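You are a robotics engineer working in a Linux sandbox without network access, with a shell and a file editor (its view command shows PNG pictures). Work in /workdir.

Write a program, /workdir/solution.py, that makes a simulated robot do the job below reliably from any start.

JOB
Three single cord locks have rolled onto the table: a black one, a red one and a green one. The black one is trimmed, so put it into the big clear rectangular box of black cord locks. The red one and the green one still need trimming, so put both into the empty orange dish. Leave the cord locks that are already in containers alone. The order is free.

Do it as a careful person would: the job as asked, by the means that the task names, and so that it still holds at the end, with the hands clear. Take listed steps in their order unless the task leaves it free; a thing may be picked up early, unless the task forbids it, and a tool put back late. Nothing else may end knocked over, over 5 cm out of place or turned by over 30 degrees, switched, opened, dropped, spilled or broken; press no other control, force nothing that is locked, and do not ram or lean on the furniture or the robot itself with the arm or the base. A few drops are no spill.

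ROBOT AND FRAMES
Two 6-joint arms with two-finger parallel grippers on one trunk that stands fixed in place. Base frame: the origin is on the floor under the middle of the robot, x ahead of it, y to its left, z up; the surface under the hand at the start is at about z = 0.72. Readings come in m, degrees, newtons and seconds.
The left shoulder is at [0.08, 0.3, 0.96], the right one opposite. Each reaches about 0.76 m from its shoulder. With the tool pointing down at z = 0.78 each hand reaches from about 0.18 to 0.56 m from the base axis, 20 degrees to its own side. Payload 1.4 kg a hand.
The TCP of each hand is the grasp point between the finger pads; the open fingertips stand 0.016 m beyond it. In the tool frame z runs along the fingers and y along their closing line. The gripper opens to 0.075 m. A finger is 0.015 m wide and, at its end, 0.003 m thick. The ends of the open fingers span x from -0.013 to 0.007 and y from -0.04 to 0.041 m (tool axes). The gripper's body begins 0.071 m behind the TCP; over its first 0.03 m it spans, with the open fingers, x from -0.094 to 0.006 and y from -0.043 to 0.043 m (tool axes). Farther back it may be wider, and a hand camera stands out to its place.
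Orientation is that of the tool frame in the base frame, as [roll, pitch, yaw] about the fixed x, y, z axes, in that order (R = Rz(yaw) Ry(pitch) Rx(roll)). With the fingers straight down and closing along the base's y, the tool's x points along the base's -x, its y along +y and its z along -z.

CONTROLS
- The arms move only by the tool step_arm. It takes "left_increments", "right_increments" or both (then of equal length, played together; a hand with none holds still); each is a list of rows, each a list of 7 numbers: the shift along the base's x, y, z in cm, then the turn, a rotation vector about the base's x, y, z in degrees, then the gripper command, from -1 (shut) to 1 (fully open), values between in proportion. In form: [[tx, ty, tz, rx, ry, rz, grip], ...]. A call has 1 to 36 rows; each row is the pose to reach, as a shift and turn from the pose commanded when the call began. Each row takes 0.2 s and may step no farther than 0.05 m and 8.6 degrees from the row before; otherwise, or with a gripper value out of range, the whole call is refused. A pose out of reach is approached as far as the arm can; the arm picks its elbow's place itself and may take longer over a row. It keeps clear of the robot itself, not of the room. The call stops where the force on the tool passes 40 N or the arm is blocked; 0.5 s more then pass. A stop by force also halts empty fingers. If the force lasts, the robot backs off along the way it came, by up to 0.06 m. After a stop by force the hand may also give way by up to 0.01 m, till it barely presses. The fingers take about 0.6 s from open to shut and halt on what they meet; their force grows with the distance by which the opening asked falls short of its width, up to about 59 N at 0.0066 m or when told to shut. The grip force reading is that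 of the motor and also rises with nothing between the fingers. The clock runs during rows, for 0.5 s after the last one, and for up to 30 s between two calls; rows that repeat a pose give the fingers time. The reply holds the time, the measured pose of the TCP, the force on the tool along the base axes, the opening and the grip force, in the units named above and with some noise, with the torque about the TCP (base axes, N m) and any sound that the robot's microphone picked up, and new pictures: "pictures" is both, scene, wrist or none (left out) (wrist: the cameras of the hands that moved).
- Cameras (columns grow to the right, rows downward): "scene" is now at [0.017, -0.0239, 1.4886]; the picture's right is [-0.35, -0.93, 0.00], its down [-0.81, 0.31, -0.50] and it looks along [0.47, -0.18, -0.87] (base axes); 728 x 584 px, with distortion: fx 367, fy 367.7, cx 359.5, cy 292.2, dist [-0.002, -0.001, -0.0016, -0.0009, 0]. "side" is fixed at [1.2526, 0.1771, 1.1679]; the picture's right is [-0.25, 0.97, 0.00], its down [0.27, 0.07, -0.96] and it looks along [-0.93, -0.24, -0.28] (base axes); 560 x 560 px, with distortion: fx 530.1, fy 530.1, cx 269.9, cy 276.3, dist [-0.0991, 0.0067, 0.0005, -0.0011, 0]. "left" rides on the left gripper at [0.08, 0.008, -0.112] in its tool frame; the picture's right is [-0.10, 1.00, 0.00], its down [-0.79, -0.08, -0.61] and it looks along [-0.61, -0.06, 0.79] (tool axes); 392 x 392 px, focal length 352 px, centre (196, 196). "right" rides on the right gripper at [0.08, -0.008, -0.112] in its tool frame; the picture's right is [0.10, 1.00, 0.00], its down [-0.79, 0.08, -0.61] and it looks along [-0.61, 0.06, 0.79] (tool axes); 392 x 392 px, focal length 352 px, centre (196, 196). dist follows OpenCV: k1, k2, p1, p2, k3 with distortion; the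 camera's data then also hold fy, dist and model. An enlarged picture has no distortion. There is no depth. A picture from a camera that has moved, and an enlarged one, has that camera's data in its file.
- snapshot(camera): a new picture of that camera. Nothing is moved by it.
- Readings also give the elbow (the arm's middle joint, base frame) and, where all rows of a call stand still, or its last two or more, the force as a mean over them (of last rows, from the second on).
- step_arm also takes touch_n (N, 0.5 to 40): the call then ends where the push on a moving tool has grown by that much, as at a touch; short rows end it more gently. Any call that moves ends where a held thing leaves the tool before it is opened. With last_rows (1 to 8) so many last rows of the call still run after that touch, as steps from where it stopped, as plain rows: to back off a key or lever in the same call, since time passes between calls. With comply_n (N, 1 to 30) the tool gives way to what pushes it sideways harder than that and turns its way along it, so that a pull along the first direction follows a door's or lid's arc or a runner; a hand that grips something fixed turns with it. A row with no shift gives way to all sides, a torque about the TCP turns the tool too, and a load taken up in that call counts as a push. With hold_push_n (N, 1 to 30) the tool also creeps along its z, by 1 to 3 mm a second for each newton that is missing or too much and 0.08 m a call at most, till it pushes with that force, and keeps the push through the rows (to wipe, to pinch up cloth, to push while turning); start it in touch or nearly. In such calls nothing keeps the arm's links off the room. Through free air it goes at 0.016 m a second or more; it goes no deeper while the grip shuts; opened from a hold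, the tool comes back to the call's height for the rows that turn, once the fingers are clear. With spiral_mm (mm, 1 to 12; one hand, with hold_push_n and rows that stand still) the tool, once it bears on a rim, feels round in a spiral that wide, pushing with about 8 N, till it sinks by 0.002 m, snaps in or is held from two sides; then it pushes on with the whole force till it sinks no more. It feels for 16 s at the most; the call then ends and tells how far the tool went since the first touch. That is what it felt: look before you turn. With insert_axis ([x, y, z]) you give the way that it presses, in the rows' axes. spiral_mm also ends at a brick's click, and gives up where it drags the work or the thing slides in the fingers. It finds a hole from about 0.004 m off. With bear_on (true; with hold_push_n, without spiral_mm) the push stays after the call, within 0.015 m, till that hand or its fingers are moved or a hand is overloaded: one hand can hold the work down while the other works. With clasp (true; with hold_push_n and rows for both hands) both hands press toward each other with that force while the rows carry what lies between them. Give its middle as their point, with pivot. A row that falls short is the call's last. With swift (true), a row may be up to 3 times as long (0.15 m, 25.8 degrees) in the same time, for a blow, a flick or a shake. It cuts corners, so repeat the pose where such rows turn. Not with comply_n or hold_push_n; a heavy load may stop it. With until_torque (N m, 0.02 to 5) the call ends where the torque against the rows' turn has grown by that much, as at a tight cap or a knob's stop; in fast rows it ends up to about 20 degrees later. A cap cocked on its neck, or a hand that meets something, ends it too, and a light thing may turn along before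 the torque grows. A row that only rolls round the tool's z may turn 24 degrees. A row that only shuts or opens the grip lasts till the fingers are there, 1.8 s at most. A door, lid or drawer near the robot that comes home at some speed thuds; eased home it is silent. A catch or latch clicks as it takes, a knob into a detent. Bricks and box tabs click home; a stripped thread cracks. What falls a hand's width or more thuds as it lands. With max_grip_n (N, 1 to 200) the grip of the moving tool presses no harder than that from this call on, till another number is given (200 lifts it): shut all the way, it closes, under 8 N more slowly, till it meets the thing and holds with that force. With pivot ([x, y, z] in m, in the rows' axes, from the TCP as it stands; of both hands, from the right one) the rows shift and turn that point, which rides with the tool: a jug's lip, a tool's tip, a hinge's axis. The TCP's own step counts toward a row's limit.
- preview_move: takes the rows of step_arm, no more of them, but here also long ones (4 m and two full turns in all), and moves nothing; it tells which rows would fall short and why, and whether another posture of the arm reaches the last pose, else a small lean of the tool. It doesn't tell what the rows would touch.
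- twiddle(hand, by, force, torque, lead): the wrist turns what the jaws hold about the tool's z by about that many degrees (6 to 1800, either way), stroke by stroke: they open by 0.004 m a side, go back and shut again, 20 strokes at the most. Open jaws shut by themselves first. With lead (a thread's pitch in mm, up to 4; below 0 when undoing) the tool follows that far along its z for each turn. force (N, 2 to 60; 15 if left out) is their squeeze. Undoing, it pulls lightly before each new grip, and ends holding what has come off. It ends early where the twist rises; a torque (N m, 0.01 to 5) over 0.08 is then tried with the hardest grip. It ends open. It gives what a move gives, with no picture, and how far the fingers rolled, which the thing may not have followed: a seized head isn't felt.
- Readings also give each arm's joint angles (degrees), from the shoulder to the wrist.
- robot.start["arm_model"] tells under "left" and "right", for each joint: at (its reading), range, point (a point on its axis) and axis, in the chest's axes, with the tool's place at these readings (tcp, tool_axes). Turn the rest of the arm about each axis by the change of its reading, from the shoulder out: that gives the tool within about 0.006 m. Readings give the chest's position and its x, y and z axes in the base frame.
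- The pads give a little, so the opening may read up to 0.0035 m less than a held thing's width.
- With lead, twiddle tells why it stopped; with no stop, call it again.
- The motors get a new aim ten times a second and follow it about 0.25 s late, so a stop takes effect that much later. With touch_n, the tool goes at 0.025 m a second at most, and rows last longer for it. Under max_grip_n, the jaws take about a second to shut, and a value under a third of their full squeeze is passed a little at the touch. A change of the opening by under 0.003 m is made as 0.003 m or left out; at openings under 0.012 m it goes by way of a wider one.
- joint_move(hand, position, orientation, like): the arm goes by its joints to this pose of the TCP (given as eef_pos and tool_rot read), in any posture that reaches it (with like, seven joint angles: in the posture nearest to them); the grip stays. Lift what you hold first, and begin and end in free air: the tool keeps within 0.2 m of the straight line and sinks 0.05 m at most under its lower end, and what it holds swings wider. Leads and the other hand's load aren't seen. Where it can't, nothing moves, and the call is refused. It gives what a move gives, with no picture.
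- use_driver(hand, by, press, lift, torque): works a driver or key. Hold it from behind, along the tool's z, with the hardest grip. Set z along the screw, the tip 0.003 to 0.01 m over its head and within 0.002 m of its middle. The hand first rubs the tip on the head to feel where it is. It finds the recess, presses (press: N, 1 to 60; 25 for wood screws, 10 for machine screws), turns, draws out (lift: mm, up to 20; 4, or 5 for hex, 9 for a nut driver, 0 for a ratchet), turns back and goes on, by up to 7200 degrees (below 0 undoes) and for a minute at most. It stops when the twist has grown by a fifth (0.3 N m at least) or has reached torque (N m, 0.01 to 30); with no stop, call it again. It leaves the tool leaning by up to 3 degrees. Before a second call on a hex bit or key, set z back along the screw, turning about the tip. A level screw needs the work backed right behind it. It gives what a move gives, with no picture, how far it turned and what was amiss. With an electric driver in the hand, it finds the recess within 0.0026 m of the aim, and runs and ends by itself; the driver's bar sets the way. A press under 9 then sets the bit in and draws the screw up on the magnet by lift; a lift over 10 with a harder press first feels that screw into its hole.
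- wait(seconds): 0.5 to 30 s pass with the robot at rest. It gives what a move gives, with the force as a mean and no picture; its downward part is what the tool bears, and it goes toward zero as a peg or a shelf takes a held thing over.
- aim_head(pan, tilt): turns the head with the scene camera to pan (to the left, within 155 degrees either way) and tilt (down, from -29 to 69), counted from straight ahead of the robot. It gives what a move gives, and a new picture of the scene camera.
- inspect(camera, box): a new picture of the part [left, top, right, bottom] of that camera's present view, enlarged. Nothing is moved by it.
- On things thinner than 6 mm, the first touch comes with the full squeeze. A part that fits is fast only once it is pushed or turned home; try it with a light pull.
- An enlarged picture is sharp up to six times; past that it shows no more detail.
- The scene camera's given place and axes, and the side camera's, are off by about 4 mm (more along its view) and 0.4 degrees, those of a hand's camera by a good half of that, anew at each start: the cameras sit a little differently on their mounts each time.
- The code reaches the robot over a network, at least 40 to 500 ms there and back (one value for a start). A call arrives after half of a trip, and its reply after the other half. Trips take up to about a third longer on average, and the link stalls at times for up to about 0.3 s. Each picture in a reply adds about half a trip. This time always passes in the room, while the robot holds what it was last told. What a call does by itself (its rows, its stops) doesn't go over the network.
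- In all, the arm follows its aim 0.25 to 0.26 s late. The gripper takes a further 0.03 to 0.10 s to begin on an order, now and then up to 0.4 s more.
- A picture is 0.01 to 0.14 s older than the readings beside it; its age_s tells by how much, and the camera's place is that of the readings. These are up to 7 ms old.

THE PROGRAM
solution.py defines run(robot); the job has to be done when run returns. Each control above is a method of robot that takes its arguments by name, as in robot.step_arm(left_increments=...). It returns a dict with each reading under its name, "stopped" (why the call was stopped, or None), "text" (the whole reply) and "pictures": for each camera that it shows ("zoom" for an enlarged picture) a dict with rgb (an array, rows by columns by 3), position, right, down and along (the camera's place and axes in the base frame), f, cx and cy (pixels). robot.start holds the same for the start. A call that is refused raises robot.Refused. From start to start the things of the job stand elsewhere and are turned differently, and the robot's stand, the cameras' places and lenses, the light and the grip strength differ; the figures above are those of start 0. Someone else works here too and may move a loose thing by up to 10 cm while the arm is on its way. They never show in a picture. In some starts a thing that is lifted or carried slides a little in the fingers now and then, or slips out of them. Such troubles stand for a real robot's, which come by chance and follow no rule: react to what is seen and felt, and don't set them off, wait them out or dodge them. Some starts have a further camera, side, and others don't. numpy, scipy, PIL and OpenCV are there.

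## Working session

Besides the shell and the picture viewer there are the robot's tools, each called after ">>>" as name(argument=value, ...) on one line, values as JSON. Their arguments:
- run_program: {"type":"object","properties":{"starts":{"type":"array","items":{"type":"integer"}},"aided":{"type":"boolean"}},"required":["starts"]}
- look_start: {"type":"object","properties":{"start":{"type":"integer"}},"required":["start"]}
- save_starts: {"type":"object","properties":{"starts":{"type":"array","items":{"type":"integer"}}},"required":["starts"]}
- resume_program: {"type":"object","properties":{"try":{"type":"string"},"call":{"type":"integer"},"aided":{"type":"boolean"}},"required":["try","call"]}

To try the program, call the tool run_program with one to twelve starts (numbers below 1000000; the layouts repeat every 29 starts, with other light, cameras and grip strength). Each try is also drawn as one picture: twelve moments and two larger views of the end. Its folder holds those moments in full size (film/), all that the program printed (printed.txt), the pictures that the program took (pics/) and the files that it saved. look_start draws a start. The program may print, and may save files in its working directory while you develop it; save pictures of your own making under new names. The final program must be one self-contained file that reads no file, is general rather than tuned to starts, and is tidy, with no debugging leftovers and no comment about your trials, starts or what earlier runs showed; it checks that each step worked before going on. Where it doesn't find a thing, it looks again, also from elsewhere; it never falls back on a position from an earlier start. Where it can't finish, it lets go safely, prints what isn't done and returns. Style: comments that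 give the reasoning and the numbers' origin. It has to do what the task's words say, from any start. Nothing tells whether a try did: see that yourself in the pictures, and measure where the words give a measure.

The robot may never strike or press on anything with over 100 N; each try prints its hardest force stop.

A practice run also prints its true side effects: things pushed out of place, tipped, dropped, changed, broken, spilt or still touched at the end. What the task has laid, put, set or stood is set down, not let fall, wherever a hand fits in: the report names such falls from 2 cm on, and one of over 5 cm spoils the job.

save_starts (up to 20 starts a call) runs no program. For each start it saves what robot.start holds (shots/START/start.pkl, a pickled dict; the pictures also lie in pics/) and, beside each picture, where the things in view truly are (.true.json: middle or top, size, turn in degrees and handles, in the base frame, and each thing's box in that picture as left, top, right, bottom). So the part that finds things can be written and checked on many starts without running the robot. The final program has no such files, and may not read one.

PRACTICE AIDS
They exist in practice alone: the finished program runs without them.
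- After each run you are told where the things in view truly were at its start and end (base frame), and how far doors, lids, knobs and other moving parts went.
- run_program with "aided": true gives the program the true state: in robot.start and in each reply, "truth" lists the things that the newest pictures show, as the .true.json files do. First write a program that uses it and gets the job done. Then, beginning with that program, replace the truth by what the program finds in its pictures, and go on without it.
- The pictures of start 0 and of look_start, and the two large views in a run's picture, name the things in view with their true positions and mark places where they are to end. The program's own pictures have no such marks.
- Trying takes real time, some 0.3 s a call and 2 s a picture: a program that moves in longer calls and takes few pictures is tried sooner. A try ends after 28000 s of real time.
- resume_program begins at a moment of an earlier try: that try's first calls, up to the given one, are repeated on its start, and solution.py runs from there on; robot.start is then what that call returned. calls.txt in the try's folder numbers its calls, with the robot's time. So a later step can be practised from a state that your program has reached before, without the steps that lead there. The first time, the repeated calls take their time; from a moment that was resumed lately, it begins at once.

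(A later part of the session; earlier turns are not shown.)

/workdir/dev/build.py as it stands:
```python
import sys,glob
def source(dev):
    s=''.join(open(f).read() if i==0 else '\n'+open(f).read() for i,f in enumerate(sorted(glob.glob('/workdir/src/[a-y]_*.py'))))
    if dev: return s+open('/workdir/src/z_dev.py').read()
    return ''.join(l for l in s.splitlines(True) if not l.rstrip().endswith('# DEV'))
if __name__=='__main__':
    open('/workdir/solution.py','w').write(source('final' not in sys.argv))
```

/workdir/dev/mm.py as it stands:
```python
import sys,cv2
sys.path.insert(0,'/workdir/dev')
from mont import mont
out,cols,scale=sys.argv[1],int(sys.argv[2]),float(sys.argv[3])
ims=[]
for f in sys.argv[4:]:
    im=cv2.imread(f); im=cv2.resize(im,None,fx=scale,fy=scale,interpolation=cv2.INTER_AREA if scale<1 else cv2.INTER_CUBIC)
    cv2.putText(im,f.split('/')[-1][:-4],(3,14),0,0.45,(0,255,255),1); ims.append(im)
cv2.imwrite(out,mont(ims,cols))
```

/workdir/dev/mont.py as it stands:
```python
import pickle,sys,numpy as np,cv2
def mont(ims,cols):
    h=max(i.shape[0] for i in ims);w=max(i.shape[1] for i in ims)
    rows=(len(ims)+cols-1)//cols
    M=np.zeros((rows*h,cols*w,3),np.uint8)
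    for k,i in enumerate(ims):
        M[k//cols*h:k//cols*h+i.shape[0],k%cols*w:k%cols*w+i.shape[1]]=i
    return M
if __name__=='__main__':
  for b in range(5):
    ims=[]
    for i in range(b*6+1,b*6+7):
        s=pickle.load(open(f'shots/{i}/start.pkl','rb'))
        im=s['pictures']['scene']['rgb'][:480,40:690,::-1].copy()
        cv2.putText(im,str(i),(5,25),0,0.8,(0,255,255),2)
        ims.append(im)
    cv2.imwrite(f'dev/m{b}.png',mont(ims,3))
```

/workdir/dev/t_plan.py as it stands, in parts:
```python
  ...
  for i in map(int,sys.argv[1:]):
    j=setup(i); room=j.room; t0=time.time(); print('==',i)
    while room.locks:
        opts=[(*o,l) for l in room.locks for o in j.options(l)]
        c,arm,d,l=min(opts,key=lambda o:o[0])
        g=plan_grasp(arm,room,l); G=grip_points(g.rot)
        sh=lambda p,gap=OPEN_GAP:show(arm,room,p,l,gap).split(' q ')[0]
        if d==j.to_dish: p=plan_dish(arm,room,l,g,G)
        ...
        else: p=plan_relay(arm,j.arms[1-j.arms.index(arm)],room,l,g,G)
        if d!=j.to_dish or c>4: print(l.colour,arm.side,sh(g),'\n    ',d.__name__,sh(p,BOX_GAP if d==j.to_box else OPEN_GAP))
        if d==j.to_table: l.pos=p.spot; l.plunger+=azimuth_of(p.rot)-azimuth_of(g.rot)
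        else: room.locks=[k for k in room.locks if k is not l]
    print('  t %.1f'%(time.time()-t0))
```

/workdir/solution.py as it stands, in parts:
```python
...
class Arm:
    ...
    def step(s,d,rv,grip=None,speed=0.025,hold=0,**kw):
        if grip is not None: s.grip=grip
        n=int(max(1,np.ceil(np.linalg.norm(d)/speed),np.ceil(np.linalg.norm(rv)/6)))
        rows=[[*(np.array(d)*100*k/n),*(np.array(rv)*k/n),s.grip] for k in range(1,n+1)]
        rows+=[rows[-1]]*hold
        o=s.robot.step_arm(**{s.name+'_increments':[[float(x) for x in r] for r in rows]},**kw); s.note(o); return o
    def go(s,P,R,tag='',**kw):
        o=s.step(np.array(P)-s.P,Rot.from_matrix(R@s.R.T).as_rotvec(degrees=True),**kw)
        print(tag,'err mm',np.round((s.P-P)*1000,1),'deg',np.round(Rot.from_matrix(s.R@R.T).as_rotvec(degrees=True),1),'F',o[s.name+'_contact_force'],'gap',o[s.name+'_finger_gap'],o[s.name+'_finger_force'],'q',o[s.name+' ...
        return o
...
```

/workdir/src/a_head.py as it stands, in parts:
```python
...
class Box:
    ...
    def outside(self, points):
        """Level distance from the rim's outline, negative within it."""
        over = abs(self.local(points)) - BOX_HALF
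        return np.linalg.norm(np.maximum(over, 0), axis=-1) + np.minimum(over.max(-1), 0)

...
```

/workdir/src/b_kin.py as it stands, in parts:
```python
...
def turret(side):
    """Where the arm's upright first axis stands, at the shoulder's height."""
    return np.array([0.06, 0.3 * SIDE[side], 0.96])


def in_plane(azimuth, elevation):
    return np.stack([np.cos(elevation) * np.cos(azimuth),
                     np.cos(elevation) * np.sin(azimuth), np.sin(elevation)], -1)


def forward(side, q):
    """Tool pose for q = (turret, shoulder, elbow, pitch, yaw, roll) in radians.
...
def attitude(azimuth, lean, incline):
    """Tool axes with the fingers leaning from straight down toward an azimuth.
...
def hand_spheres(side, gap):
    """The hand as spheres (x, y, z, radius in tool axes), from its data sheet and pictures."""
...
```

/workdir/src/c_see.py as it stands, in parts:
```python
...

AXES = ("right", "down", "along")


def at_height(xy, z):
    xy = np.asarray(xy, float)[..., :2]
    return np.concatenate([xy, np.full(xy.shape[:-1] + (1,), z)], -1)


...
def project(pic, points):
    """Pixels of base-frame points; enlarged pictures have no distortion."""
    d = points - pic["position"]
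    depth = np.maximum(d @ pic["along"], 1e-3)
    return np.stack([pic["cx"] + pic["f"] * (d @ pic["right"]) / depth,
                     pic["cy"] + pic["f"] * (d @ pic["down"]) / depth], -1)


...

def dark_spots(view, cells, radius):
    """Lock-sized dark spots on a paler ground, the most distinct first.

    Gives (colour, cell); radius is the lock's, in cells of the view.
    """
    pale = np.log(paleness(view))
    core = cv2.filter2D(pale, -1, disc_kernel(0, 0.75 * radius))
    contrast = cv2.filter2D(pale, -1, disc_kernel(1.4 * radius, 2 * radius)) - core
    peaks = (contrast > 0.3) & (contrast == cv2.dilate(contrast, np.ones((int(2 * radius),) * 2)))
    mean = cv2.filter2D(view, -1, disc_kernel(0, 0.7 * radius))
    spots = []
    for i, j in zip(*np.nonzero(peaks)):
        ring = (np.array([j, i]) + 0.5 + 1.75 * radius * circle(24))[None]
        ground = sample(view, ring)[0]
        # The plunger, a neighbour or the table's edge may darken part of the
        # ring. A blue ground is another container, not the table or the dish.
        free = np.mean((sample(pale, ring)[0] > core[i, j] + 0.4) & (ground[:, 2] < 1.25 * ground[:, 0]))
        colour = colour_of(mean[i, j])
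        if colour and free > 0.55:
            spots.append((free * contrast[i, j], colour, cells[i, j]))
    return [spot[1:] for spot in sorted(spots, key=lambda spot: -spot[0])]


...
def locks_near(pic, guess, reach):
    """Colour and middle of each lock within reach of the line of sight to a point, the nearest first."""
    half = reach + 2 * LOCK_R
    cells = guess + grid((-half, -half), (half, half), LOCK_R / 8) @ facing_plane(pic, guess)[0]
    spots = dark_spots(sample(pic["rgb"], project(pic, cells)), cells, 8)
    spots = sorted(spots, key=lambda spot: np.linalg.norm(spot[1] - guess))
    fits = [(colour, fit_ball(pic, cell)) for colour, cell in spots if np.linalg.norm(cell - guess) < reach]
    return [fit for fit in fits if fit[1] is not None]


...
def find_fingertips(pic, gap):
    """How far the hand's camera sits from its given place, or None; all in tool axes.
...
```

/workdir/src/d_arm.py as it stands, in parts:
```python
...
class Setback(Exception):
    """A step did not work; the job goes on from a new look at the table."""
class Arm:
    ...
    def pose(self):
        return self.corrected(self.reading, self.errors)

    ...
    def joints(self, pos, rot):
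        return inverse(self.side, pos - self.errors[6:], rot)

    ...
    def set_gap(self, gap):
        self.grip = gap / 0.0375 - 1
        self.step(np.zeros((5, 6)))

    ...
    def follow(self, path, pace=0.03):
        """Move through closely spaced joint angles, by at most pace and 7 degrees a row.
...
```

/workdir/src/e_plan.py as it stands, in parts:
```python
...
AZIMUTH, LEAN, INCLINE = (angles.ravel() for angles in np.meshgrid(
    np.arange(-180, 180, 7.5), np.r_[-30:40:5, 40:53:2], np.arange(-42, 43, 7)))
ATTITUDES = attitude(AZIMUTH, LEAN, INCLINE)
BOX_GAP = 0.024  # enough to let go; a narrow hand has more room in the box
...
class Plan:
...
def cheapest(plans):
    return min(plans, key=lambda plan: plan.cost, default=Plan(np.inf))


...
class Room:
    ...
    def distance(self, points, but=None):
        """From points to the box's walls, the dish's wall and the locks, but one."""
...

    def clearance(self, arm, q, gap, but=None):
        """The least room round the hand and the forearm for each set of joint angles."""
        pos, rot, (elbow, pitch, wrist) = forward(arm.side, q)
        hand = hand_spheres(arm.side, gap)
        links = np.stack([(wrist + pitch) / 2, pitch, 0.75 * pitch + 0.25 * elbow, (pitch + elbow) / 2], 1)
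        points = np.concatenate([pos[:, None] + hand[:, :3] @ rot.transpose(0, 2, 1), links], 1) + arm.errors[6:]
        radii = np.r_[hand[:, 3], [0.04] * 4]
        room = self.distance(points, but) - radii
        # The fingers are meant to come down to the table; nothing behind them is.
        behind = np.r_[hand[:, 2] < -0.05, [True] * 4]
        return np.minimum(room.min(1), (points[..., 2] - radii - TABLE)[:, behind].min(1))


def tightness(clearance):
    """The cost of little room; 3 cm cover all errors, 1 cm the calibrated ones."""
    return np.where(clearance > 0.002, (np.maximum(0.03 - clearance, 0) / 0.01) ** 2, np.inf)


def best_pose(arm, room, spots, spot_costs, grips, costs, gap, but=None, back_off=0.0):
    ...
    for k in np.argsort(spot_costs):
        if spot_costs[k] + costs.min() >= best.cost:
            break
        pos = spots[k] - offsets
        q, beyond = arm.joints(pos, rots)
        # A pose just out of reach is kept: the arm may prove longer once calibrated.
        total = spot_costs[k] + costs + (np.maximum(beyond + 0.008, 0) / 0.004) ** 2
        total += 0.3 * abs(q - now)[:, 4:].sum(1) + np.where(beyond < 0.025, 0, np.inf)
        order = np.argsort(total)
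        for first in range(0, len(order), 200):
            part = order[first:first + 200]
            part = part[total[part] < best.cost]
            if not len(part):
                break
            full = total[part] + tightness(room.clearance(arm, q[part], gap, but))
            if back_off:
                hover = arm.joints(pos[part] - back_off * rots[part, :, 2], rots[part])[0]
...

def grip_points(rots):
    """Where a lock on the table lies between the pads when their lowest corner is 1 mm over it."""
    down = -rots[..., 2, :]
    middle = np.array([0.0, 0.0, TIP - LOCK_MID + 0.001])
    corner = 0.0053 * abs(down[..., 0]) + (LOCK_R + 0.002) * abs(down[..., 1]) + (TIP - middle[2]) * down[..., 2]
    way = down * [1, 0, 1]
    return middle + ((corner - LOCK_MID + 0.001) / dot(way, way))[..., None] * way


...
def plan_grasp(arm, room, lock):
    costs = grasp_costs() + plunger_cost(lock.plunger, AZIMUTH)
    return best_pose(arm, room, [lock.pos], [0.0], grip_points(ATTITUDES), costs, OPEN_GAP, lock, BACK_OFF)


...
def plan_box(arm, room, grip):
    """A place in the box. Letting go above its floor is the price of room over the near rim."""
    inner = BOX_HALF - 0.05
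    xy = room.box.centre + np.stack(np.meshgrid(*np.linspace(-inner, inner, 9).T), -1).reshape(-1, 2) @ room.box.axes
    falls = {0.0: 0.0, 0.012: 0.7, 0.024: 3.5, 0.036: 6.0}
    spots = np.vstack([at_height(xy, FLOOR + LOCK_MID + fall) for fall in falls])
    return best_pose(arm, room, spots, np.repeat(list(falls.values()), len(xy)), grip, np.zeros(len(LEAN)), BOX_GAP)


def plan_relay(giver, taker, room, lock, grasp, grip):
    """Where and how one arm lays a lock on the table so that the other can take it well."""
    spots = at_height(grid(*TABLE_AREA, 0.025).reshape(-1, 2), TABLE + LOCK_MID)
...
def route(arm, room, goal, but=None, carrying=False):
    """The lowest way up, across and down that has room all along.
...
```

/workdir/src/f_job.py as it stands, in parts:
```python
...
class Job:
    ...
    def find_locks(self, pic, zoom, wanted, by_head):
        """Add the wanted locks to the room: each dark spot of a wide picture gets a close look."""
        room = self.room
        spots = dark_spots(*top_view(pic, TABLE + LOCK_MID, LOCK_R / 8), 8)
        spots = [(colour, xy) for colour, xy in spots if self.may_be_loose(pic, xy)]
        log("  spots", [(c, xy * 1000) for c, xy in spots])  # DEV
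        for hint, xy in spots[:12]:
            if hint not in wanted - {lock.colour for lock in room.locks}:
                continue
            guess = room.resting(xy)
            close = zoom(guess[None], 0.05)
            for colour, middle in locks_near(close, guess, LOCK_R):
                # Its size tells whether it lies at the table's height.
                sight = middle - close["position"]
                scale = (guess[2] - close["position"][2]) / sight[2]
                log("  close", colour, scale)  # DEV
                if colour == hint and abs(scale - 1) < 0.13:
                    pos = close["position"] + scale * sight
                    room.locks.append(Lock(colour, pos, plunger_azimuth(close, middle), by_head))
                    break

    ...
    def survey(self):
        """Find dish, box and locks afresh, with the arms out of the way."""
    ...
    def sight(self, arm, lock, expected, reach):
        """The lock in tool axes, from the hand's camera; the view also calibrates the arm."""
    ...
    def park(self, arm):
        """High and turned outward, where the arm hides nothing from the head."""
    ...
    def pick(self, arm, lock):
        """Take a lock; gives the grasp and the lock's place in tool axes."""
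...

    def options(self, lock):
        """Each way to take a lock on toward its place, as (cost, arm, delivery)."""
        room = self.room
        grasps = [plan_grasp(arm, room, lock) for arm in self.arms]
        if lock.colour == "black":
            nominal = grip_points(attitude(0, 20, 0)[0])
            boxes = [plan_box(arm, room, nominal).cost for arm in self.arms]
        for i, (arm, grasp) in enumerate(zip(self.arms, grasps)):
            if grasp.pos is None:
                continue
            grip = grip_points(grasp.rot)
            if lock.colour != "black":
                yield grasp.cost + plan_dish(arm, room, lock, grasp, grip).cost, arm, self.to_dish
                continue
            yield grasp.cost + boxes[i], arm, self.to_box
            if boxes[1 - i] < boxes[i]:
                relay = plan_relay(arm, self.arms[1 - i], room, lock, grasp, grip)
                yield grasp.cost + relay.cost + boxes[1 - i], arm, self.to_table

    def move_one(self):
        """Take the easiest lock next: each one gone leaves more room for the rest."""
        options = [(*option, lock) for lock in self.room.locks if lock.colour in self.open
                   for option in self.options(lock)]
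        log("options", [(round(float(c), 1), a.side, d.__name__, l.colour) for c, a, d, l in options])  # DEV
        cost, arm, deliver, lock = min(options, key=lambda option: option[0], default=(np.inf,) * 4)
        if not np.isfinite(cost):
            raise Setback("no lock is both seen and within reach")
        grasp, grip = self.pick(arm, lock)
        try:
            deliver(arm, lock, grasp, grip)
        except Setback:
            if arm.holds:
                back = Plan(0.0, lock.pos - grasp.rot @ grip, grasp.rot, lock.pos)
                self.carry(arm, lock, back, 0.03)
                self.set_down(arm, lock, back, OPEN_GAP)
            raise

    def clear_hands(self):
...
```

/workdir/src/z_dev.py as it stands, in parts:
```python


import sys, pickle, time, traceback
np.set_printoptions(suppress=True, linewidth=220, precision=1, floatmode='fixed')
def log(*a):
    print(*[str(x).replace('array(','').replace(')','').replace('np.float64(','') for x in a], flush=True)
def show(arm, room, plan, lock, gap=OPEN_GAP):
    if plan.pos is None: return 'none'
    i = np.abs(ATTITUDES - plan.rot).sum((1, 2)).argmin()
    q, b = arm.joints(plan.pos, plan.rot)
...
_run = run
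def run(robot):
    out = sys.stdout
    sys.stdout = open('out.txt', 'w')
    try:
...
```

```bash
cd /workdir && python3 - <<'E'
s=open('src/e_plan.py').read()
a=s.index('    def clearance'); b=s.index('def tightness')
s=s[:a]+'''    def clearance(self, arm, q, gap, but=None, every=1):
        """The least room round the hand and the forearm for each set of joint angles.

        Testing only every so many spheres gives a quick upper bound.
        """
        pos, rot, (elbow, pitch, wrist) = forward(arm.side, q)
        hand = hand_spheres(arm.side, gap)[::-every]
        links = np.stack([(wrist + pitch) / 2, pitch, 0.75 * pitch + 0.25 * elbow, (pitch + elbow) / 2], 1)
        points = np.concatenate([pos[:, None] + hand[:, :3] @ rot.transpose(0, 2, 1), links], 1) + arm.errors[6:]
        radii = np.r_[hand[:, 3], [0.04] * 4]
        room = self.distance(points, but) - radii
        # The fingers are meant to come down to the table or into the box's
        # loose heap; nothing behind them is.
        behind = np.r_[hand[:, 2] < -0.05, [True] * 4]
        ground = TABLE + 0.015 * (self.box.outside(points[:, behind]) < 0)
        return np.minimum(room.min(1), (points[:, behind, 2] - radii[behind] - ground).min(1))


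'''+s[b:]
a=s.index('        order = np.argsort(total)'); b=s.index('def grip_points')
s=s[:a]+'''        hopeful = np.flatnonzero(total < best.cost)
        bound = total[hopeful] + tightness(room.clearance(arm, q[hopeful], gap, but, every=12))
        order = np.argsort(bound)
        for first in range(0, len(order), 100):
            if bound[order[first]] >= best.cost:
                break
            part = hopeful[order[first:first + 100]]
            full = total[part] + tightness(room.clearance(arm, q[part], gap, but))
            if back_off:
                hover = arm.joints(pos[part] - back_off * rots[part, :, 2], rots[part])[0]
                full += 0.5 * tightness(room.clearance(arm, hover, gap, but))
            i = full.argmin()
            if full[i] < best.cost:
                best = Plan(full[i], pos[part[i]], rots[part[i]], spots[k])
    return best


'''+s[b:]
s=s.replace("np.repeat(list(falls.values()), len(xy)), grip, np.zeros(len(LEAN)), BOX_GAP)","np.repeat(list(falls.values()), len(xy)), grip, costs, BOX_GAP)")
s=s.replace('''    spots = np.vstack([at_height(xy, FLOOR + LOCK_MID + fall) for fall in falls])
''','''    spots = np.vstack([at_height(xy, FLOOR + LOCK_MID + fall) for fall in falls])
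    # Attitudes that the wrist cannot take at the box's middle are not worth trying.
    middle = at_height(room.box.centre, FLOOR)
    usable = np.isfinite(arm.joints(middle, ATTITUDES)[1]) & (AZIMUTH % 15 == 0)
    costs = np.where(usable, (LEAN / 60) ** 2, np.inf)
''')
s=s.replace("np.linspace(-inner, inner, 9)","np.linspace(-inner, inner, 8)")
open('src/e_plan.py','w').write(s)
s=open('src/f_job.py').read()
a=s.index('    def move_one'); b=s.index('        grasp, grip = self.pick(arm, lock)')
s=s[:a]+'''    def choose(self):
        """The lock that is easiest to grasp comes next: each one gone leaves more room for the rest."""
        waiting = [(lock, [plan_grasp(arm, self.room, lock) for arm in self.arms])
                   for lock in self.room.locks if lock.colour in self.open]
        for lock, grasps in sorted(waiting, key=lambda entry: cheapest(entry[1]).cost):
            options = sorted(self.options(lock, grasps), key=lambda option: option[0])
            log("options", lock.colour, [(round(float(c), 1), a.side, d.__name__) for c, a, d in options])  # DEV
            if options and np.isfinite(options[0][0]):
                return lock, *options[0][1:]
        raise Setback("no lock is both seen and within reach")

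    def move_one(self):
        lock, arm, deliver = self.choose()
'''+s[b:]
s=s.replace('''    def options(self, lock):''','''    def options(self, lock, grasps):''').replace('''        grasps = [plan_grasp(arm, room, lock) for arm in self.arms]
        if lock.colour == "black":''','''        if lock.colour == "black":''')
open('src/f_job.py','w').write(s)
s=open('dev/t_plan.py').read()
s=s.replace('''        opts=[(*o,l) for l in room.locks for o in j.options(l)]
        c,arm,d,l=min(opts,key=lambda o:o[0])
        g=plan_grasp(arm,room,l);''','''        l,arm,d=j.choose()
        g=plan_grasp(arm,room,l); c=g.cost;''')
s=s.replace("print(l.colour,arm.side,sh(g),'\\n    ',d.__name__,sh(p,BOX_GAP if d==j.to_box else OPEN_GAP))","print(l.colour[0],arm.side[0],sh(g),'>',d.__name__[3:],sh(p,BOX_GAP if d==j.to_box else OPEN_GAP))")
s=s.replace(".split(' q ')[0]",".split(' q ')[0].replace('cost ','c').replace('spot ','').replace('lean ','L').replace('incl ','I').replace('beyond ','b').replace('clear ','cl').replace('az ','A').replace('.0','')")
s=s.replace("print('==',i)","print('==',i,end=' ')").replace("    print('  t %.1f'%(time.time()-t0))","")
open('dev/t_plan.py','w').write(s)
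E
export OMP_NUM_THREADS=1 OPENBLAS_NUM_THREADS=1
time ( python3 dev/t_plan.py $(seq 0 14) > /tmp/p1 2>&1 & python3 dev/t_plan.py $(seq 15 28) > /tmp/p2 2>&1; wait ); cat /tmp/p1 /tmp/p2
```

```text
== 0 b l c3.9 [600 -21 726] A-75 L46 I0 b-8.2 cl19.6 > table c1.8 [525  25 726.4] A-90 L44 I0 b-55.9 cl25.4
b r c0.2 [525  25 726.4] A38 L20 I0 b-8.8 cl33.7 > box c0.6 [ 659.5 -217  730.4] A-75 L5 I21 b-12.9 cl25.7
== 1 b l c0.5 [658 189 726] A-8 L30 I0 b-10.3 cl59.2 > table c1.9 [475  50 726.4] A45 L30 I0 b-63 cl28.8
b r c0.1 [475  50 726.4] A45 L15 I0 b-11.2 cl34.1 > box c10.3 [720.7 -67.2 766.4] A60 L52 I-21 b-6.8 cl12.5
== 2 b l c1.1 [482 175 726] A52 L-20 I0 b-30.8 cl26.2 > box c1.1 [613.9 -43.7 730.4] A75 L-5 I-28 b-8.8 cl22.6
== 3 b l c3.6 [570  72 726] A-15 L20 I0 b-16.5 cl11.7 > table c1.1 [475   0 726.4] A38 L20 I0 b-31.4 cl34.8
b r c0.1 [475   0 726.4] A38 L10 I0 b-19.8 cl34.5 > box c0.4 [ 647 -297.5  730.4] A75 L0 I-21 b-15.7 cl30.6
== 4 b l c1 [672  70 726] A-8 L42 I0 b-8.9 cl30.3 > table c1.8 [475  50 726.4] A22 L42 I0 b-121.4 cl25.5
b r c0.1 [475  50 726.4] A38 L15 I0 b-11.3 cl42 > box c0.4 [ 666 -175.1  730.4] A15 L35 I0 b-20.6 cl29.5
== 5 b l c0.3 [587 103 726] A-38 L20 I0 b-11.1 cl39.1 > table c1.3 [500  25 726.4] A38 L20 I0 b-27.5 cl32.9
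b r c0.2 [500  25 726.4] A38 L15 I0 b-7 cl34.6 > box c0.9 [ 676.5 -180.4  730.4] A-75 L0 I28 b-15.4 cl23.4
== 6 b l c3.6 [614  89 726] A-75 L44 I0 b-17.2 cl25 > table c1.7 [425 100 726.4] A-68 L44 I0 b-221.2 cl25.4
b r c0.1 [425 100 726.4] A52 L15 I0 b-12.9 cl40.4 > box c0.4 [ 630.1 -133.1  730.4] A75 L10 I-21 b-13.7 cl28.9
== 7 b l c4.8 [606  87 726] A-82 L44 I0 b-6.7 cl21.9 > table c1.6 [500 100 726.4] A-68 L44 I0 b-147.8 cl25.4
b r c0.5 [500 100 726.4] A38 L30 I0 b-24.5 cl33.4 > box c1.2 [ 680.4 -113.5  730.4] A-90 L0 I28 b-10 cl22.2
== 8 b l c0.6 [588 204 726] A98 L-5 I0 b-10.8 cl63.9 > table c2.2 [475 125 726.4] A0 L-5 I0 b-19.8 cl25.4
b r c0.7 [475 125 726.4] A15 L30 I0 b-13.2 cl34.4 > box c0.3 [ 620.5 -116.6  730.4] A45 L20 I-14 b-7.6 cl29.3
== 9 b l c3.7 [734 232 726] A-8 L48 I0 b-9.3 cl14.1 > box c5.2 [635.4  -1.2 742.4] A90 L-20 I-21 b-7 cl10.7
== 10 b l c0.2 [555 156 726] A0 L10 I0 b-15.8 cl28.7 > table c1.1 [525 125 726.4] A0 L10 I0 b-34.6 cl29.1
b r c0.7 [525 125 726.4] A38 L35 I0 b-9.6 cl27.4 > box c1.3 [ 721.6 -111.6  742.4] A-75 L0 I42 b-10.1 cl26
== 11 b l c0 [520 243 726] A-15 L0 I0 b-24 cl48.2 > table c2.7 [450 -25 726.4] A-112 L0 I0 b-9.5 cl36.7
b r c0.5 [450 -25 726.4] A75 L10 I0 b-54.7 cl27.4 > box c1.2 [ 683 -133.9  730.4] A-90 L5 I28 b-8.5 cl22.5
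== 12 b l c1.3 [502 150 726] A8 L0 I0 b-24.6 cl19.9 > table c1.5 [450 200 726.4] A52 L0 I0 b-109.3 cl59.5
b r c0.8 [450 200 726.4] A52 L35 I0 b-6.2 cl29.1 > box c0.7 [669.8 -63.4 730.4] A30 L40 I-7 b-7.5 cl25.6
== 13 b l c3.4 [703 184 726] A-15 L42 I0 b-12.1 cl28.1 > table c2.3 [525 175 726.4] A-38 L42 I0 b-173.5 cl28.9
b r c1.2 [525 175 726.4] A45 L44 I0 b-9.4 cl25.4 > box c8.3 [711.9 -48.4 766.4] A75 L35 I-35 b-4.9 cl19.9
== 14 b l c7.3 [737 209 726] A-8 L48 I0 b-3.8 cl14.1 > table c4 [425  25 726.4] A45 L44 I0 b-74.9 cl25.4
b r c0.4 [425  25 726.4] A105 L10 I0 b-43.4 cl29.5 > box c1.7 [673.6 -30.5 742.4] A-75 L-5 I35 b-9 cl23.3
== 15 b l c1.2 [585 136 726] A90 L-25 I0 b-6.5 cl29.2 > table c1.4 [450 100 726.4] A52 L-25 I0 b-44.1 cl29.6
b r c0.2 [450 100 726.4] A45 L20 I0 b-17.9 cl29.1 > box c0.2 [ 583.2 -146.4  730.4] A45 L15 I-7 b-20 cl29.8
== 16 b l c1.8 [611 173 726] A105 L-15 I0 b-7.9 cl43.2 > box c1 [599.2 -77.4 730.4] A-150 L-5 I28 b-6.5 cl25.1
== 17 b l c2.8 [559 136 726] A0 L25 I-7 b-78.2 cl20.1 > table c6.9 [450   0 726.4] A0 L40 I0 b-139.4 cl22.5
b r c1.4 [450   0 726.4] A8 L42 I0 b-155.3 cl25 > box c0.9 [646.1 -51.6 730.4] A-75 L0 I28 b-17.5 cl23.7
== 18 b l c3.1 [681 288 726] A0 L35 I0 b-17.9 cl48.6 > table c2.1 [475  50 726.4] A-22 L35 I0 b-153.8 cl27.6
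b r c0.4 [475  50 726.4] A75 L15 I0 b-7.3 cl29 > box c12.1 [ 665.9 -113.2  766.4] A75 L15 I-28 b-8.2 cl6
== 19 b l c3.7 [651 105 726] A-22 L46 I-7 b-55.2 cl18.9 > table c4 [475 -50 726.4] A45 L44 I-7 b-12.2 cl24.5
b r c0.9 [475 -50 726.4] A45 L40 I0 b-170.4 cl29.8 > box c1.5 [ 708.5 -114.4  730.4] A-90 L0 I35 b-8.3 cl20.5
== 20 b l c0.6 [624  67 726] A-15 L30 I0 b-7.8 cl59.2 > table c1 [525  25 726.4] A0 L30 I0 b-66.3 cl43.8
b r c0.2 [525  25 726.4] A38 L20 I0 b-8.8 cl55.6 > box c0.4 [ 669.4 -289.1  730.4] A-45 L20 I21 b-16.7 cl30.3
== 21 g l c8.9 [683  41 726] A-15 L46 I-14 b-10.2 cl17.2 > dish c0.9 [364.6  54.4 730.4] A-22 L35 I-14 b-258.3 cl22.8
b l c21.1 [733  79 726] A-45 L52 I21 b-4.2 cl8.3 > table c5.4 [500  75 726.4] A-120 L46 I14 b-57.7 cl20.8
b r c0.8 [500  75 726.4] A8 L25 I0 b-9.3 cl25.4 > box c1.5 [ 689 -129.5  742.4] A-90 L-5 I28 b-8.1 cl24.9
== 22 b l c0 [501 127 726] A-15 L5 I0 b-35.7 cl30.4 > table c1.7 [500 100 726.4] A8 L5 I0 b-29.2 cl31.1
b r c0.7 [500 100 726.4] A15 L30 I0 b-15 cl27.7 > box c0.8 [657.3 -96.7 730.4] A-90 L-10 I21 b-7.6 cl25.7
== 23 b r c0.8 [509 167 726] A45 L40 I0 b-11.6 cl30.9 > box c0.5 [ 667.5 -103  730.4] A-75 L0 I28 b-11.8 cl31.1
r l c4.7 [662 108 726] A-52 L44 I0 b-15.4 cl20.5 > dish c1 [ 392.6 -102.6  730.4] A-45 L35 I0 b-117.4 cl21.2
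== 24 b l c1.6 [585  28 726] A-75 L40 I0 b-23.5 cl23.9 > table c2.6 [575  50 726.4] A0 L40 I0 b-73.3 cl28.1
b r c1.1 [575  50 726.4] A0 L40 I0 b-14 cl28.1 > box c0.4 [ 652 -170.5  730.4] A90 L5 I-21 b-8.1 cl29.3
== 25 b l c0.5 [550  95 726] A-82 L15 I0 b-11.4 cl37.3 > table c1 [500  75 726.4] A38 L15 I0 b-46.9 cl39.7
b r c0.3 [500  75 726.4] A38 L25 I0 b-19.9 cl31.9 > box c0.5 [ 690.7 -167.7  730.4] A-75 L10 I28 b-7.3 cl30.2
== 26 b r c1.3 [552  66 726] A-8 L40 I0 b-8.7 cl35.6 > box c1 [ 720.3 -230.5  730.4] A90 L5 I-35 b-8.6 cl22.6
== 27 b l c2.4 [595 191 726] A-38 L46 I0 b-118.4 cl19.6 > table c3 [500  75 726.4] A68 L42 I0 b-7.7 cl30.1
b r c0.7 [500  75 726.4] A68 L25 I0 b-12.5 cl25.5 > box c11.6 [ 681.7 -129  766.4] A75 L10 I-35 b-9.1 cl7.3
== 28 b l c3.4 [735 258 726] A0 L46 I0 b-3.5 cl19.6 > box c13.3 [643.7  31.8 766.4] A0 L35 I-14 b-9.7 cl4
real	2m27.330s
user	4m25.010s
sys	0m2.139s
```

```bash
cd /workdir && python3 dev/build.py && python3 -c "import solution"
```

```text
(no output)
```

>>> run_program(starts=[5], aided=true)

```text
start 5: the program ran to its end; ended at 347 s after 237 calls; force stops 1, the hardest at 40 N; side effects: none; picture: runs/009_start5/film.png
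truly, at the start (base frame, m): cord lock middle [0.587, 0.103, 0.726], turned 122.0 degrees; storage box middle [0.693, -0.192, 0.788], turned -174.0 degrees; cord lock middle [0.571, 0.031, 0.726], turned 97.0 degrees; plastic dish middle [0.351, -0.039, 0.739], turned -138.0 degrees; cord lock middle [0.518, 0.092, 0.726], turned -45.0 degrees; kitchen scale tare button middle [0.509, -0.57, 0.739], slid to -0.0 (shut 0.0, open 0.002); kitchen scale middle [0.595, -0.515, 0.729], turned -90.0 degrees; red cord lock plunger middle [0.57, 0.038, 0.726], slid to -0.0 (shut 0.0, open 0.003); power lead middle [0.451, 0.361, 0.547]; record key middle [0.512, 0.367, 0.561], slid to -0.0 (shut 0.0, open 0.001); power bank plug middle [0.377, 0.406, 0.548], turned 136.0 degrees; recorder plug middle [0.543, 0.34, 0.55], turned 156.0 degrees; carrying loop middle [0.44, 0.4, 0.535]; recorder fan middle [0.54, 0.384, 0.553], turned to 0.0 degrees (shut 0.0, open 360.0); data recorder middle [0.548, 0.383, 0.54], turned 156.0 degrees; power bank middle [0.424, 0.471, 0.54], turned 136.0 degrees
truly, at the end (base frame, m): cord lock middle [0.587, 0.103, 0.726], turned 122.0 degrees; storage box middle [0.693, -0.192, 0.788], turned -174.0 degrees; cord lock middle [0.571, 0.031, 0.726], turned 97.0 degrees; plastic dish middle [0.351, -0.039, 0.739], turned -138.0 degrees; cord lock middle [0.518, 0.092, 0.726], turned -45.0 degrees; kitchen scale tare button middle [0.509, -0.57, 0.739], slid to -0.0 (shut 0.0, open 0.002); kitchen scale middle [0.595, -0.515, 0.729], turned -90.0 degrees; sanding block middle [0.55, -0.665, 0.735], turned -178.0 degrees; power bank plug middle [0.377, 0.406, 0.548], turned 136.0 degrees; power bank middle [0.424, 0.471, 0.54], turned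 136.0 degrees; power lead middle [0.451, 0.361, 0.547]; carrying loop middle [0.44, 0.4, 0.535]; record key middle [0.512, 0.367, 0.561], slid to -0.0 (shut 0.0, open 0.001); recorder fan middle [0.54, 0.384, 0.553], turned to 0.0 degrees (shut 0.0, open 360.0); recorder plug middle [0.543, 0.34, 0.55], turned 156.0 degrees; data recorder middle [0.548, 0.383, 0.54], turned 156.0 degrees
truly, parts that move: kitchen scale tare button slides from 0 (shut) to 2 (open) mm: -0 at the start, -0 to -0 on the way, -0 at the end; red cord lock plunger slides from 0 (shut) to 3 (open) mm: -0 at the start, -0 to -0 on the way, -0 at the end; record key slides from 0 (shut) to 1 (open) mm: -0 at the start, -0 to -0 on the way, -0 at the end; recorder fan turns from 0 (shut) to 360 (open) degrees: 0 at the start, 0 to 0 on the way, 0 at the end; power bank key slides from 0 (shut) to 1 (open) mm: -0 at the start, -0 to -0 on the way, -0 at the end; green cord lock plunger slides from 0 (shut) to 3 (open) mm: -0 at the start, -0 to -0 on the way, -0 at the end; black cord lock plunger slides from 0 (shut) to 3 (open) mm: -0 at the start, -0 to -0 on the way, -0 at the end
is no longer where it was
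Setback: the green lock is no longer where it was
Setback: the green lock is no longer where it was
Setback: the green lock is no longer where it was
Setback: the green lock is no longer where it was
Setback: the green lock is no longer where it was
Setback: the left arm stopped: stopped in row 2 (left hand): the force on the tool passed its limit at 40 N (the readings are from after the stop); the commanded pose is now the measured one
Setback: the green lock is no longer where it was
Not done: the black and the green and the red cord lock could not be put in place.
```

```bash
cd /workdir && head -50 runs/009_start5/out.txt | cut -c1-260; grep -n -B12 "passed its limit" runs/009_start5/out.txt | head -30 | cut -c1-220; ls runs/009_start5/pics | grep png | head -14
```

```text
   mount left None
   mount right [-1.2  0.5  1.7]
   step left 7 [351.0 454.4 921.1] gap 0.0751 0.0 F [-7.1, -4.3, -2.4] 
   step right 7 [ 350.0 -453.0  920.4] gap 0.0751 0.0 F [-5.3, 3.9, -1.8] 
  spots [('black', [581.9, 103.4], ('red', [567.1,  31.3], ('green', [514.8,  90.5], ('red', [708.3, 304.8], ('red', [671.8, 441.1], ('black', [201.7,   1.6], ('red', [779.4, 304.8], ('red', [607.6, 358.1], ('red', [585.9, 384.8], ('red', [508.8, 401.6], ('bla
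  close black 0.969118775577317
  close red 0.969410494447329
  close green 0.968628196760033
survey dish [344.0 -40.0] box [ 687.0 -189.0] 6.5 [('black', [581.5, 103.8, 726.4], 124.0, ('red', [565.5,  31.4, 726.4], 96.0, ('green', [512.2,  92.8, 726.4], 316.0] {'green', 'black', 'red'}
options green [(1.3, 'left', 'to_dish', (3.3, 'right', 'to_dish']
   step left 5 [351.5 455.2 920.2] gap 0.0302 0.1 F [-1.2, -0.1, -1.6] 
 grasp left cost 0.0 spot [512.2  92.8 726.4] az -30 lean 5 incl 0 beyond -12.0 clear 29.2 q [-25.0  14.0 -26.0 -73.0  -0.0   5.0]
   step left 17 [500.8  97.1 798.9] gap 0.0302 0.0 F [13.6, -6.1, 0.6] 
   step left 1 [507.8  96.1 811.0] gap 0.0302 0.1 F [13.0, -6.6, -0.7] 
   mount left [ 2.0 -0.4 -7.0]
  sight green [[14.1, -9.4, -4.1]]
  in tool [-13.2  -0.4  89.3] errors [-0.1 -0.4 -0.9  1.2 -0.2 -0.1] [-12.0   8.6  10.4] resid [ 0.2 -0.2 -0.4]
 grasp left cost 0.1 spot [512.2  92.8 726.4] az -30 lean 10 incl 0 beyond -22.7 clear 31.8 q [-25.0  19.0 -35.0 -63.0  -1.0   5.0]
   step left 4 [526.8  88.1 766.4] gap 0.0302 0.0 F [-0.8, 0.5, 0.1] 
   step left 1 [521.3  87.8 752.8] gap 0.0302 0.0 F [-2.1, 0.4, 0.5] 
   mount left [ 1.9 -0.4 -7.1]
  sight green [[-6.8, -2.2,  3.4]]
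  in tool [ 3.7 -5.6 26.3] errors [-0.0 -0.3 -0.8 -1.8 -2.2  0.2] [ 7.6 10.2  6.8] resid [-1.4 -0.7  1.0]
   step left 2 [518.5  85.9 738.6] gap 0.0302 0.1 F [4.6, 0.6, 3.6] 
   step left 1 [518.1  85.4 739.0] gap 0.0302 0.0 F [5.9, -1.2, 2.8] 
   step left 1 [517.8  85.0 739.6] gap 0.0302 0.1 F [6.8, -1.5, 1.1] 
   mount left None
  sight green []
Setback: the green lock is no longer where it was
   step left 15 [345.4 445.4 914.0] gap 0.0302 0.1 F [-6.4, -3.2, -1.8] 
  spots [('black', [581.9, 103.4], ('red', [567.1,  31.3], ('green', [514.8,  91.5], ('red', [708.3, 304.8], ('black', [201.7,  27.3], ('red', [778.4, 305.8], ('black', [200.7,   4.6], ('red', [581.9, 336.4], ('red', [601.7, 353.2], ('red', [509.8, 400.6], ('r
  close black 0.9672134664409725
  close red 0.9685346443899523
  close green 0.9684820678053189
survey dish [344.0 -40.0] box [ 687.0 -189.0] 6.5 [('black', [581.5, 103.8, 726.4], 124.0, ('red', [565.5,  31.4, 726.4], 96.0, ('green', [512.2,  92.8, 726.4], 316.0] {'green', 'black', 'red'}
options green [(1.3, 'left', 'to_dish', (3.3, 'right', 'to_dish']
   step left 5 [345.6 445.7 914.2] gap 0.0302 0.0 F [-2.9, -1.7, -0.3] 
 grasp left cost 0.0 spot [512.2  92.8 726.4] az -30 lean 5 incl 0 beyond -11.9 clear 29.2 q [-25.0  14.0 -26.0 -73.0  -0.0   5.0]
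   step left 17 [505.4  97.1 799.9] gap 0.0302 0.1 F [10.7, -5.2, -0.1] 
   step left 1 [505.6  97.1 810.4] gap 0.0302 0.1 F [9.7, -4.2, -0.1] 
   mount left [ 1.9 -0.4 -7.2]
  sight green [[ 13.1, -11.0,  -4.6]]
  in tool [-16.3  -1.6  89.3] errors [-0.1 -0.4 -0.9  1.1 -0.2 -0.1] [-10.8   9.9  10.8] resid [ 0.2 -0.2 -0.4]
 grasp left cost 0.1 spot [512.2  92.8 726.4] az -30 lean 10 incl 0 beyond -23.2 clear 31.8 q [-25.0  19.0 -36.0 -63.0  -1.0   5.0]
   step left 4 [522.2  85.8 759.0] gap 0.0302 0.0 F [8.3, -3.2, -1.3] 
   step left 1 [521.0  86.6 757.0] gap 0.0302 0.1 F [-5.9, 3.2, -0.2] 
   step left 1 [521.8  85.4 754.0] gap 0.0302 0.0 F [2.6, -0.6, -0.3] 
   mount left [ 2.0 -0.4 -7.1]
  sight green [[-5.8, -1.0,  3.6]]
  in tool [ 5.4 -4.1 27.4] errors [-0.0 -0.3 -0.9 -1.7 -1.4  0.2] [6.8 8.4 7.4] resid [-1.1 -0.5  1.1]
330-   step left 17 [505.3  99.9 797.2] gap 0.0302 0.1 F [13.2, -6.5, -1.6] 
331-   step left 1 [509.9  97.3 816.9] gap 0.0302 0.2 F [13.3, -5.7, 0.1] 
332-   step left 1 [503.9  99.7 805.5] gap 0.0302 0.1 F [2.4, -2.4, -1.3] 
333-   mount left [ 2.0 -0.4 -7.1]
334-  sight green [[ 12.9, -11.2,  -4.1]]
335-  in tool [-20.3  -3.6  84.0] errors [-0.1 -0.4 -0.9  1.2 -0.2 -0.1] [-10.8  10.3  10.6] resid [ 0.2 -0.2 -0.4]
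336- grasp left cost 0.1 spot [512.2  92.8 726.4] az -30 lean 10 incl 0 beyond -23.1 clear 31.8 q [-25.0  19.0 -36.0 -63.0  -1.0   5.0]
337-   step left 4 [524.6  84.8 764.8] gap 0.0302 0.1 F [4.8, -1.1, -0.2] 
338-   step left 1 [521.1  85.7 755.0] gap 0.0302 0.2 F [-11.4, 6.1, 2.1] 
339-   mount left [ 2.0 -0.4 -7.1]
340-  sight green [[-5.6, -0.5,  3.5]]
341-  in tool [ 4.8 -3.8 28.2] errors [-0.1 -0.4 -0.9 -1.7 -1.1  0.3] [6.2 7.4 7.4] resid [-1.2 -0.3  1.0]
342:   step left 2 [518.3  84.4 739.2] gap 0.0302 0.1 F [-0.1, -0.2, 0.4] stopped in row 2 (left hand: the force on the tool passed its limit at 40 N (the readings are from after the stop; the commanded pose is now the m
343:Setback: the left arm stopped: stopped in row 2 (left hand): the force on the tool passed its limit at 40 N (the readings are from after the stop); the commanded pose is now the measured one
000_left.png
000_right.png
000_scene.png
000_side.png
003_scene.png
004_zoom.png
005_zoom.png
006_zoom.png
007_zoom.png
013_zoom.png
016_zoom.png
021_zoom.png
024_zoom.png
025_zoom.png
```

```bash
cd /workdir && R=runs/009_start5/pics; python3 dev/mm.py dev/a.png 4 1 $R/000_left.png $R/013_zoom.png $R/016_zoom.png $R/021_zoom.png $R/020_zoom.png 2>/dev/null || python3 dev/mm.py dev/a.png 4 1 $R/000_left.png $R/013_zoom.png $R/016_zoom.png $R/021_zoom.png; sed -n 1,24p runs/009_start5/calls.txt | cut -c1-150
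```

```text
1 2.2 s step_arm
2 4.3 s step_arm
3 5.8 s aim_head
4 6.0 s inspect
5 10.2 s inspect
6 10.5 s inspect
7 10.8 s inspect
8 16.3 s step_arm
9 20.5 s step_arm
10 21.6 s step_arm
11 21.7 s inspect
12 23.4 s step_arm
13 24.3 s step_arm
14 24.4 s inspect
15 25.7 s step_arm
16 26.6 s step_arm
17 27.5 s step_arm
18 27.7 s inspect
19 31.6 s step_arm
20 31.7 s inspect
21 35.7 s inspect
22 35.9 s inspect
23 36.2 s inspect
24 39.2 s step_arm
```

View /workdir/dev/a.png

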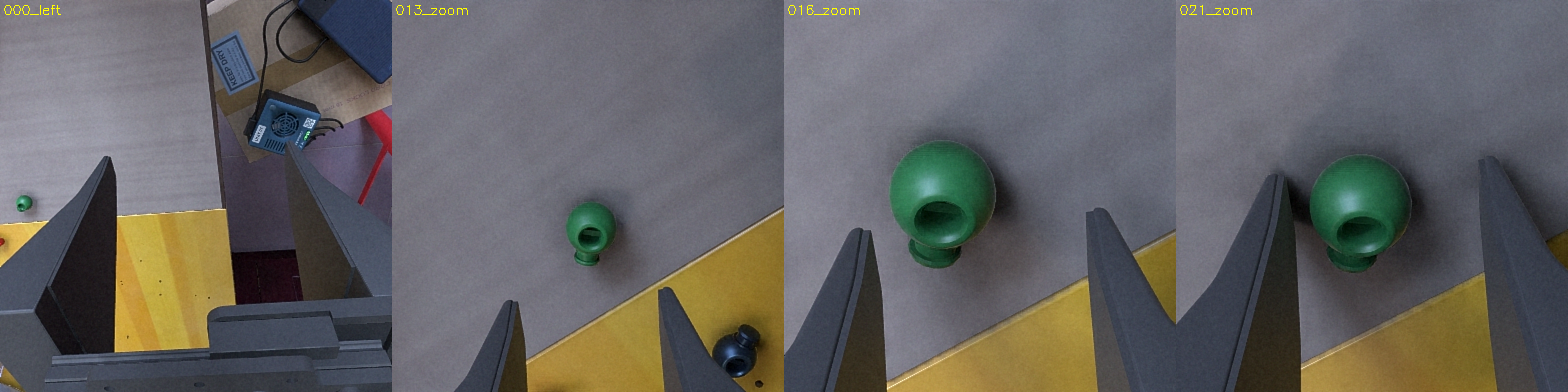

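```bash
cd /workdir && python3 - <<'E'
s=open('src/c_see.py').read()
s=s.replace('''def dark_spots(view, cells, radius):
    """Lock-sized dark spots on a paler ground, the most distinct first.

    Gives (colour, cell); radius is the lock's, in cells of the view.
    """
''','''def dark_spots(view, cells, least_free):
    """(colour, cell) of the lock-sized dark spots on a paler ground, the most distinct first.

    At least the given share of a ring round the spot has to be bare ground.
    """
    radius = LOCK_R / CELL
''').replace("free > 0.55","free >= least_free").replace("(half, half), LOCK_R / 8)","(half, half), CELL)").replace("project(pic, cells)), cells, 8)","project(pic, cells)), cells, 0.0)")
s=s.replace('''AXES = ("right", "down", "along")
''','''AXES = ("right", "down", "along")
CELL = LOCK_R / 8  # of the views in which locks are sought
''')
open('src/c_see.py','w').write(s)
s=open('src/f_job.py').read()
s=s.replace("LOCK_MID, LOCK_R / 8), 8)","LOCK_MID, CELL), 0.55)")
open('src/f_job.py','w').write(s)
E
cat > dev/e4.py <<'E'
def _run(robot):
    global log, LEAN_ONLY
    job=Job(robot); real=log; log=lambda *a:None
    job.clear_hands(); job.survey(); arm=job.arms[0]
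    lock=min(job.room.locks,key=lambda l:np.linalg.norm(l.pos-turret('left')))
    az=np.degrees(np.arctan2(*(lock.pos-turret('left'))[1::-1])); recs=[]
    for k,lean in enumerate((12,42)):
        rot=attitude(az,lean,0)[0]; G=grip_points(rot); base=lock.pos-rot@G
        arm.set_gap(.075 if k==0 else .03)
        arm.follow(route(arm,job.room,(base-.07*rot[:,2],rot))); arm.go(base-.07*rot[:,2],rot,within=.006)
        if k==0:
            pic=robot.snapshot(camera='left')['pictures']['left']; real('wide',find_fingertips({**pic,**arm.mount},arm.gap), arm.mount_errors); arm.set_gap(.03); arm.mount_errors=[]
        t=job.sight(arm,lock,lock.pos,.03); tg=arm.pose[0]+arm.pose[1]@t
        arm.go(tg-rot@G-.025*rot[:,2],rot,within=.003)
        t=job.sight(arm,lock,tg,.012); tg=arm.pose[0]+arm.pose[1]@t
        real('lean',lean,'mounts',np.array(arm.mount_errors)*1000,'err',np.degrees(arm.errors[:6]))
        if k==0 or True:
          for name,d,n in (('up',UP,5),('dn',-UP,5),('out',in_plane(np.radians(az),0.),4),('in',-in_plane(np.radians(az),0.),4),('lf',in_plane(np.radians(az+90),0.),3),('rt',-in_plane(np.radians(az+90),0.),3)):
            out=[]
            for i in range(n):
                p=arm.reading[0]; arm.step([[*(d*.2),0,0,0]]); e=(arm.reading[0]-p)*1000
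                out.append('%.1f/%.1f'%(e@d,np.linalg.norm(e-(e@d)*d)))
            real('  ',name,' '.join(out))
        arm.go(tg-rot@G+.008*UP,rot,within=.002,pace=.004)
        t=job.sight(arm,lock,tg,.012)
        down=-arm.pose[1][2]; corner=max(down@[x,y,TIP] for x in(-.0056,.005) for y in(-.018,.018))
        h=down@t+LOCK_MID-corner; z0=arm.reading[0][2]; out=[]
        for i in range(12):
            arm.step([[0,0,-.2,0,0,0]]); out.append('%.1f:%.0f'%((z0-arm.reading[0][2])*1000,arm.push_up))
        real('  vision height %.1f'%(h*1000),t*1000,' '.join(out))
        arm.step([[0,0,2,0,0,0],[0,0,4,0,0,0]])
    job.park(arm)
E
python3 dev/build.py && cat dev/e4.py >> solution.py
```

```text
(no output)
```

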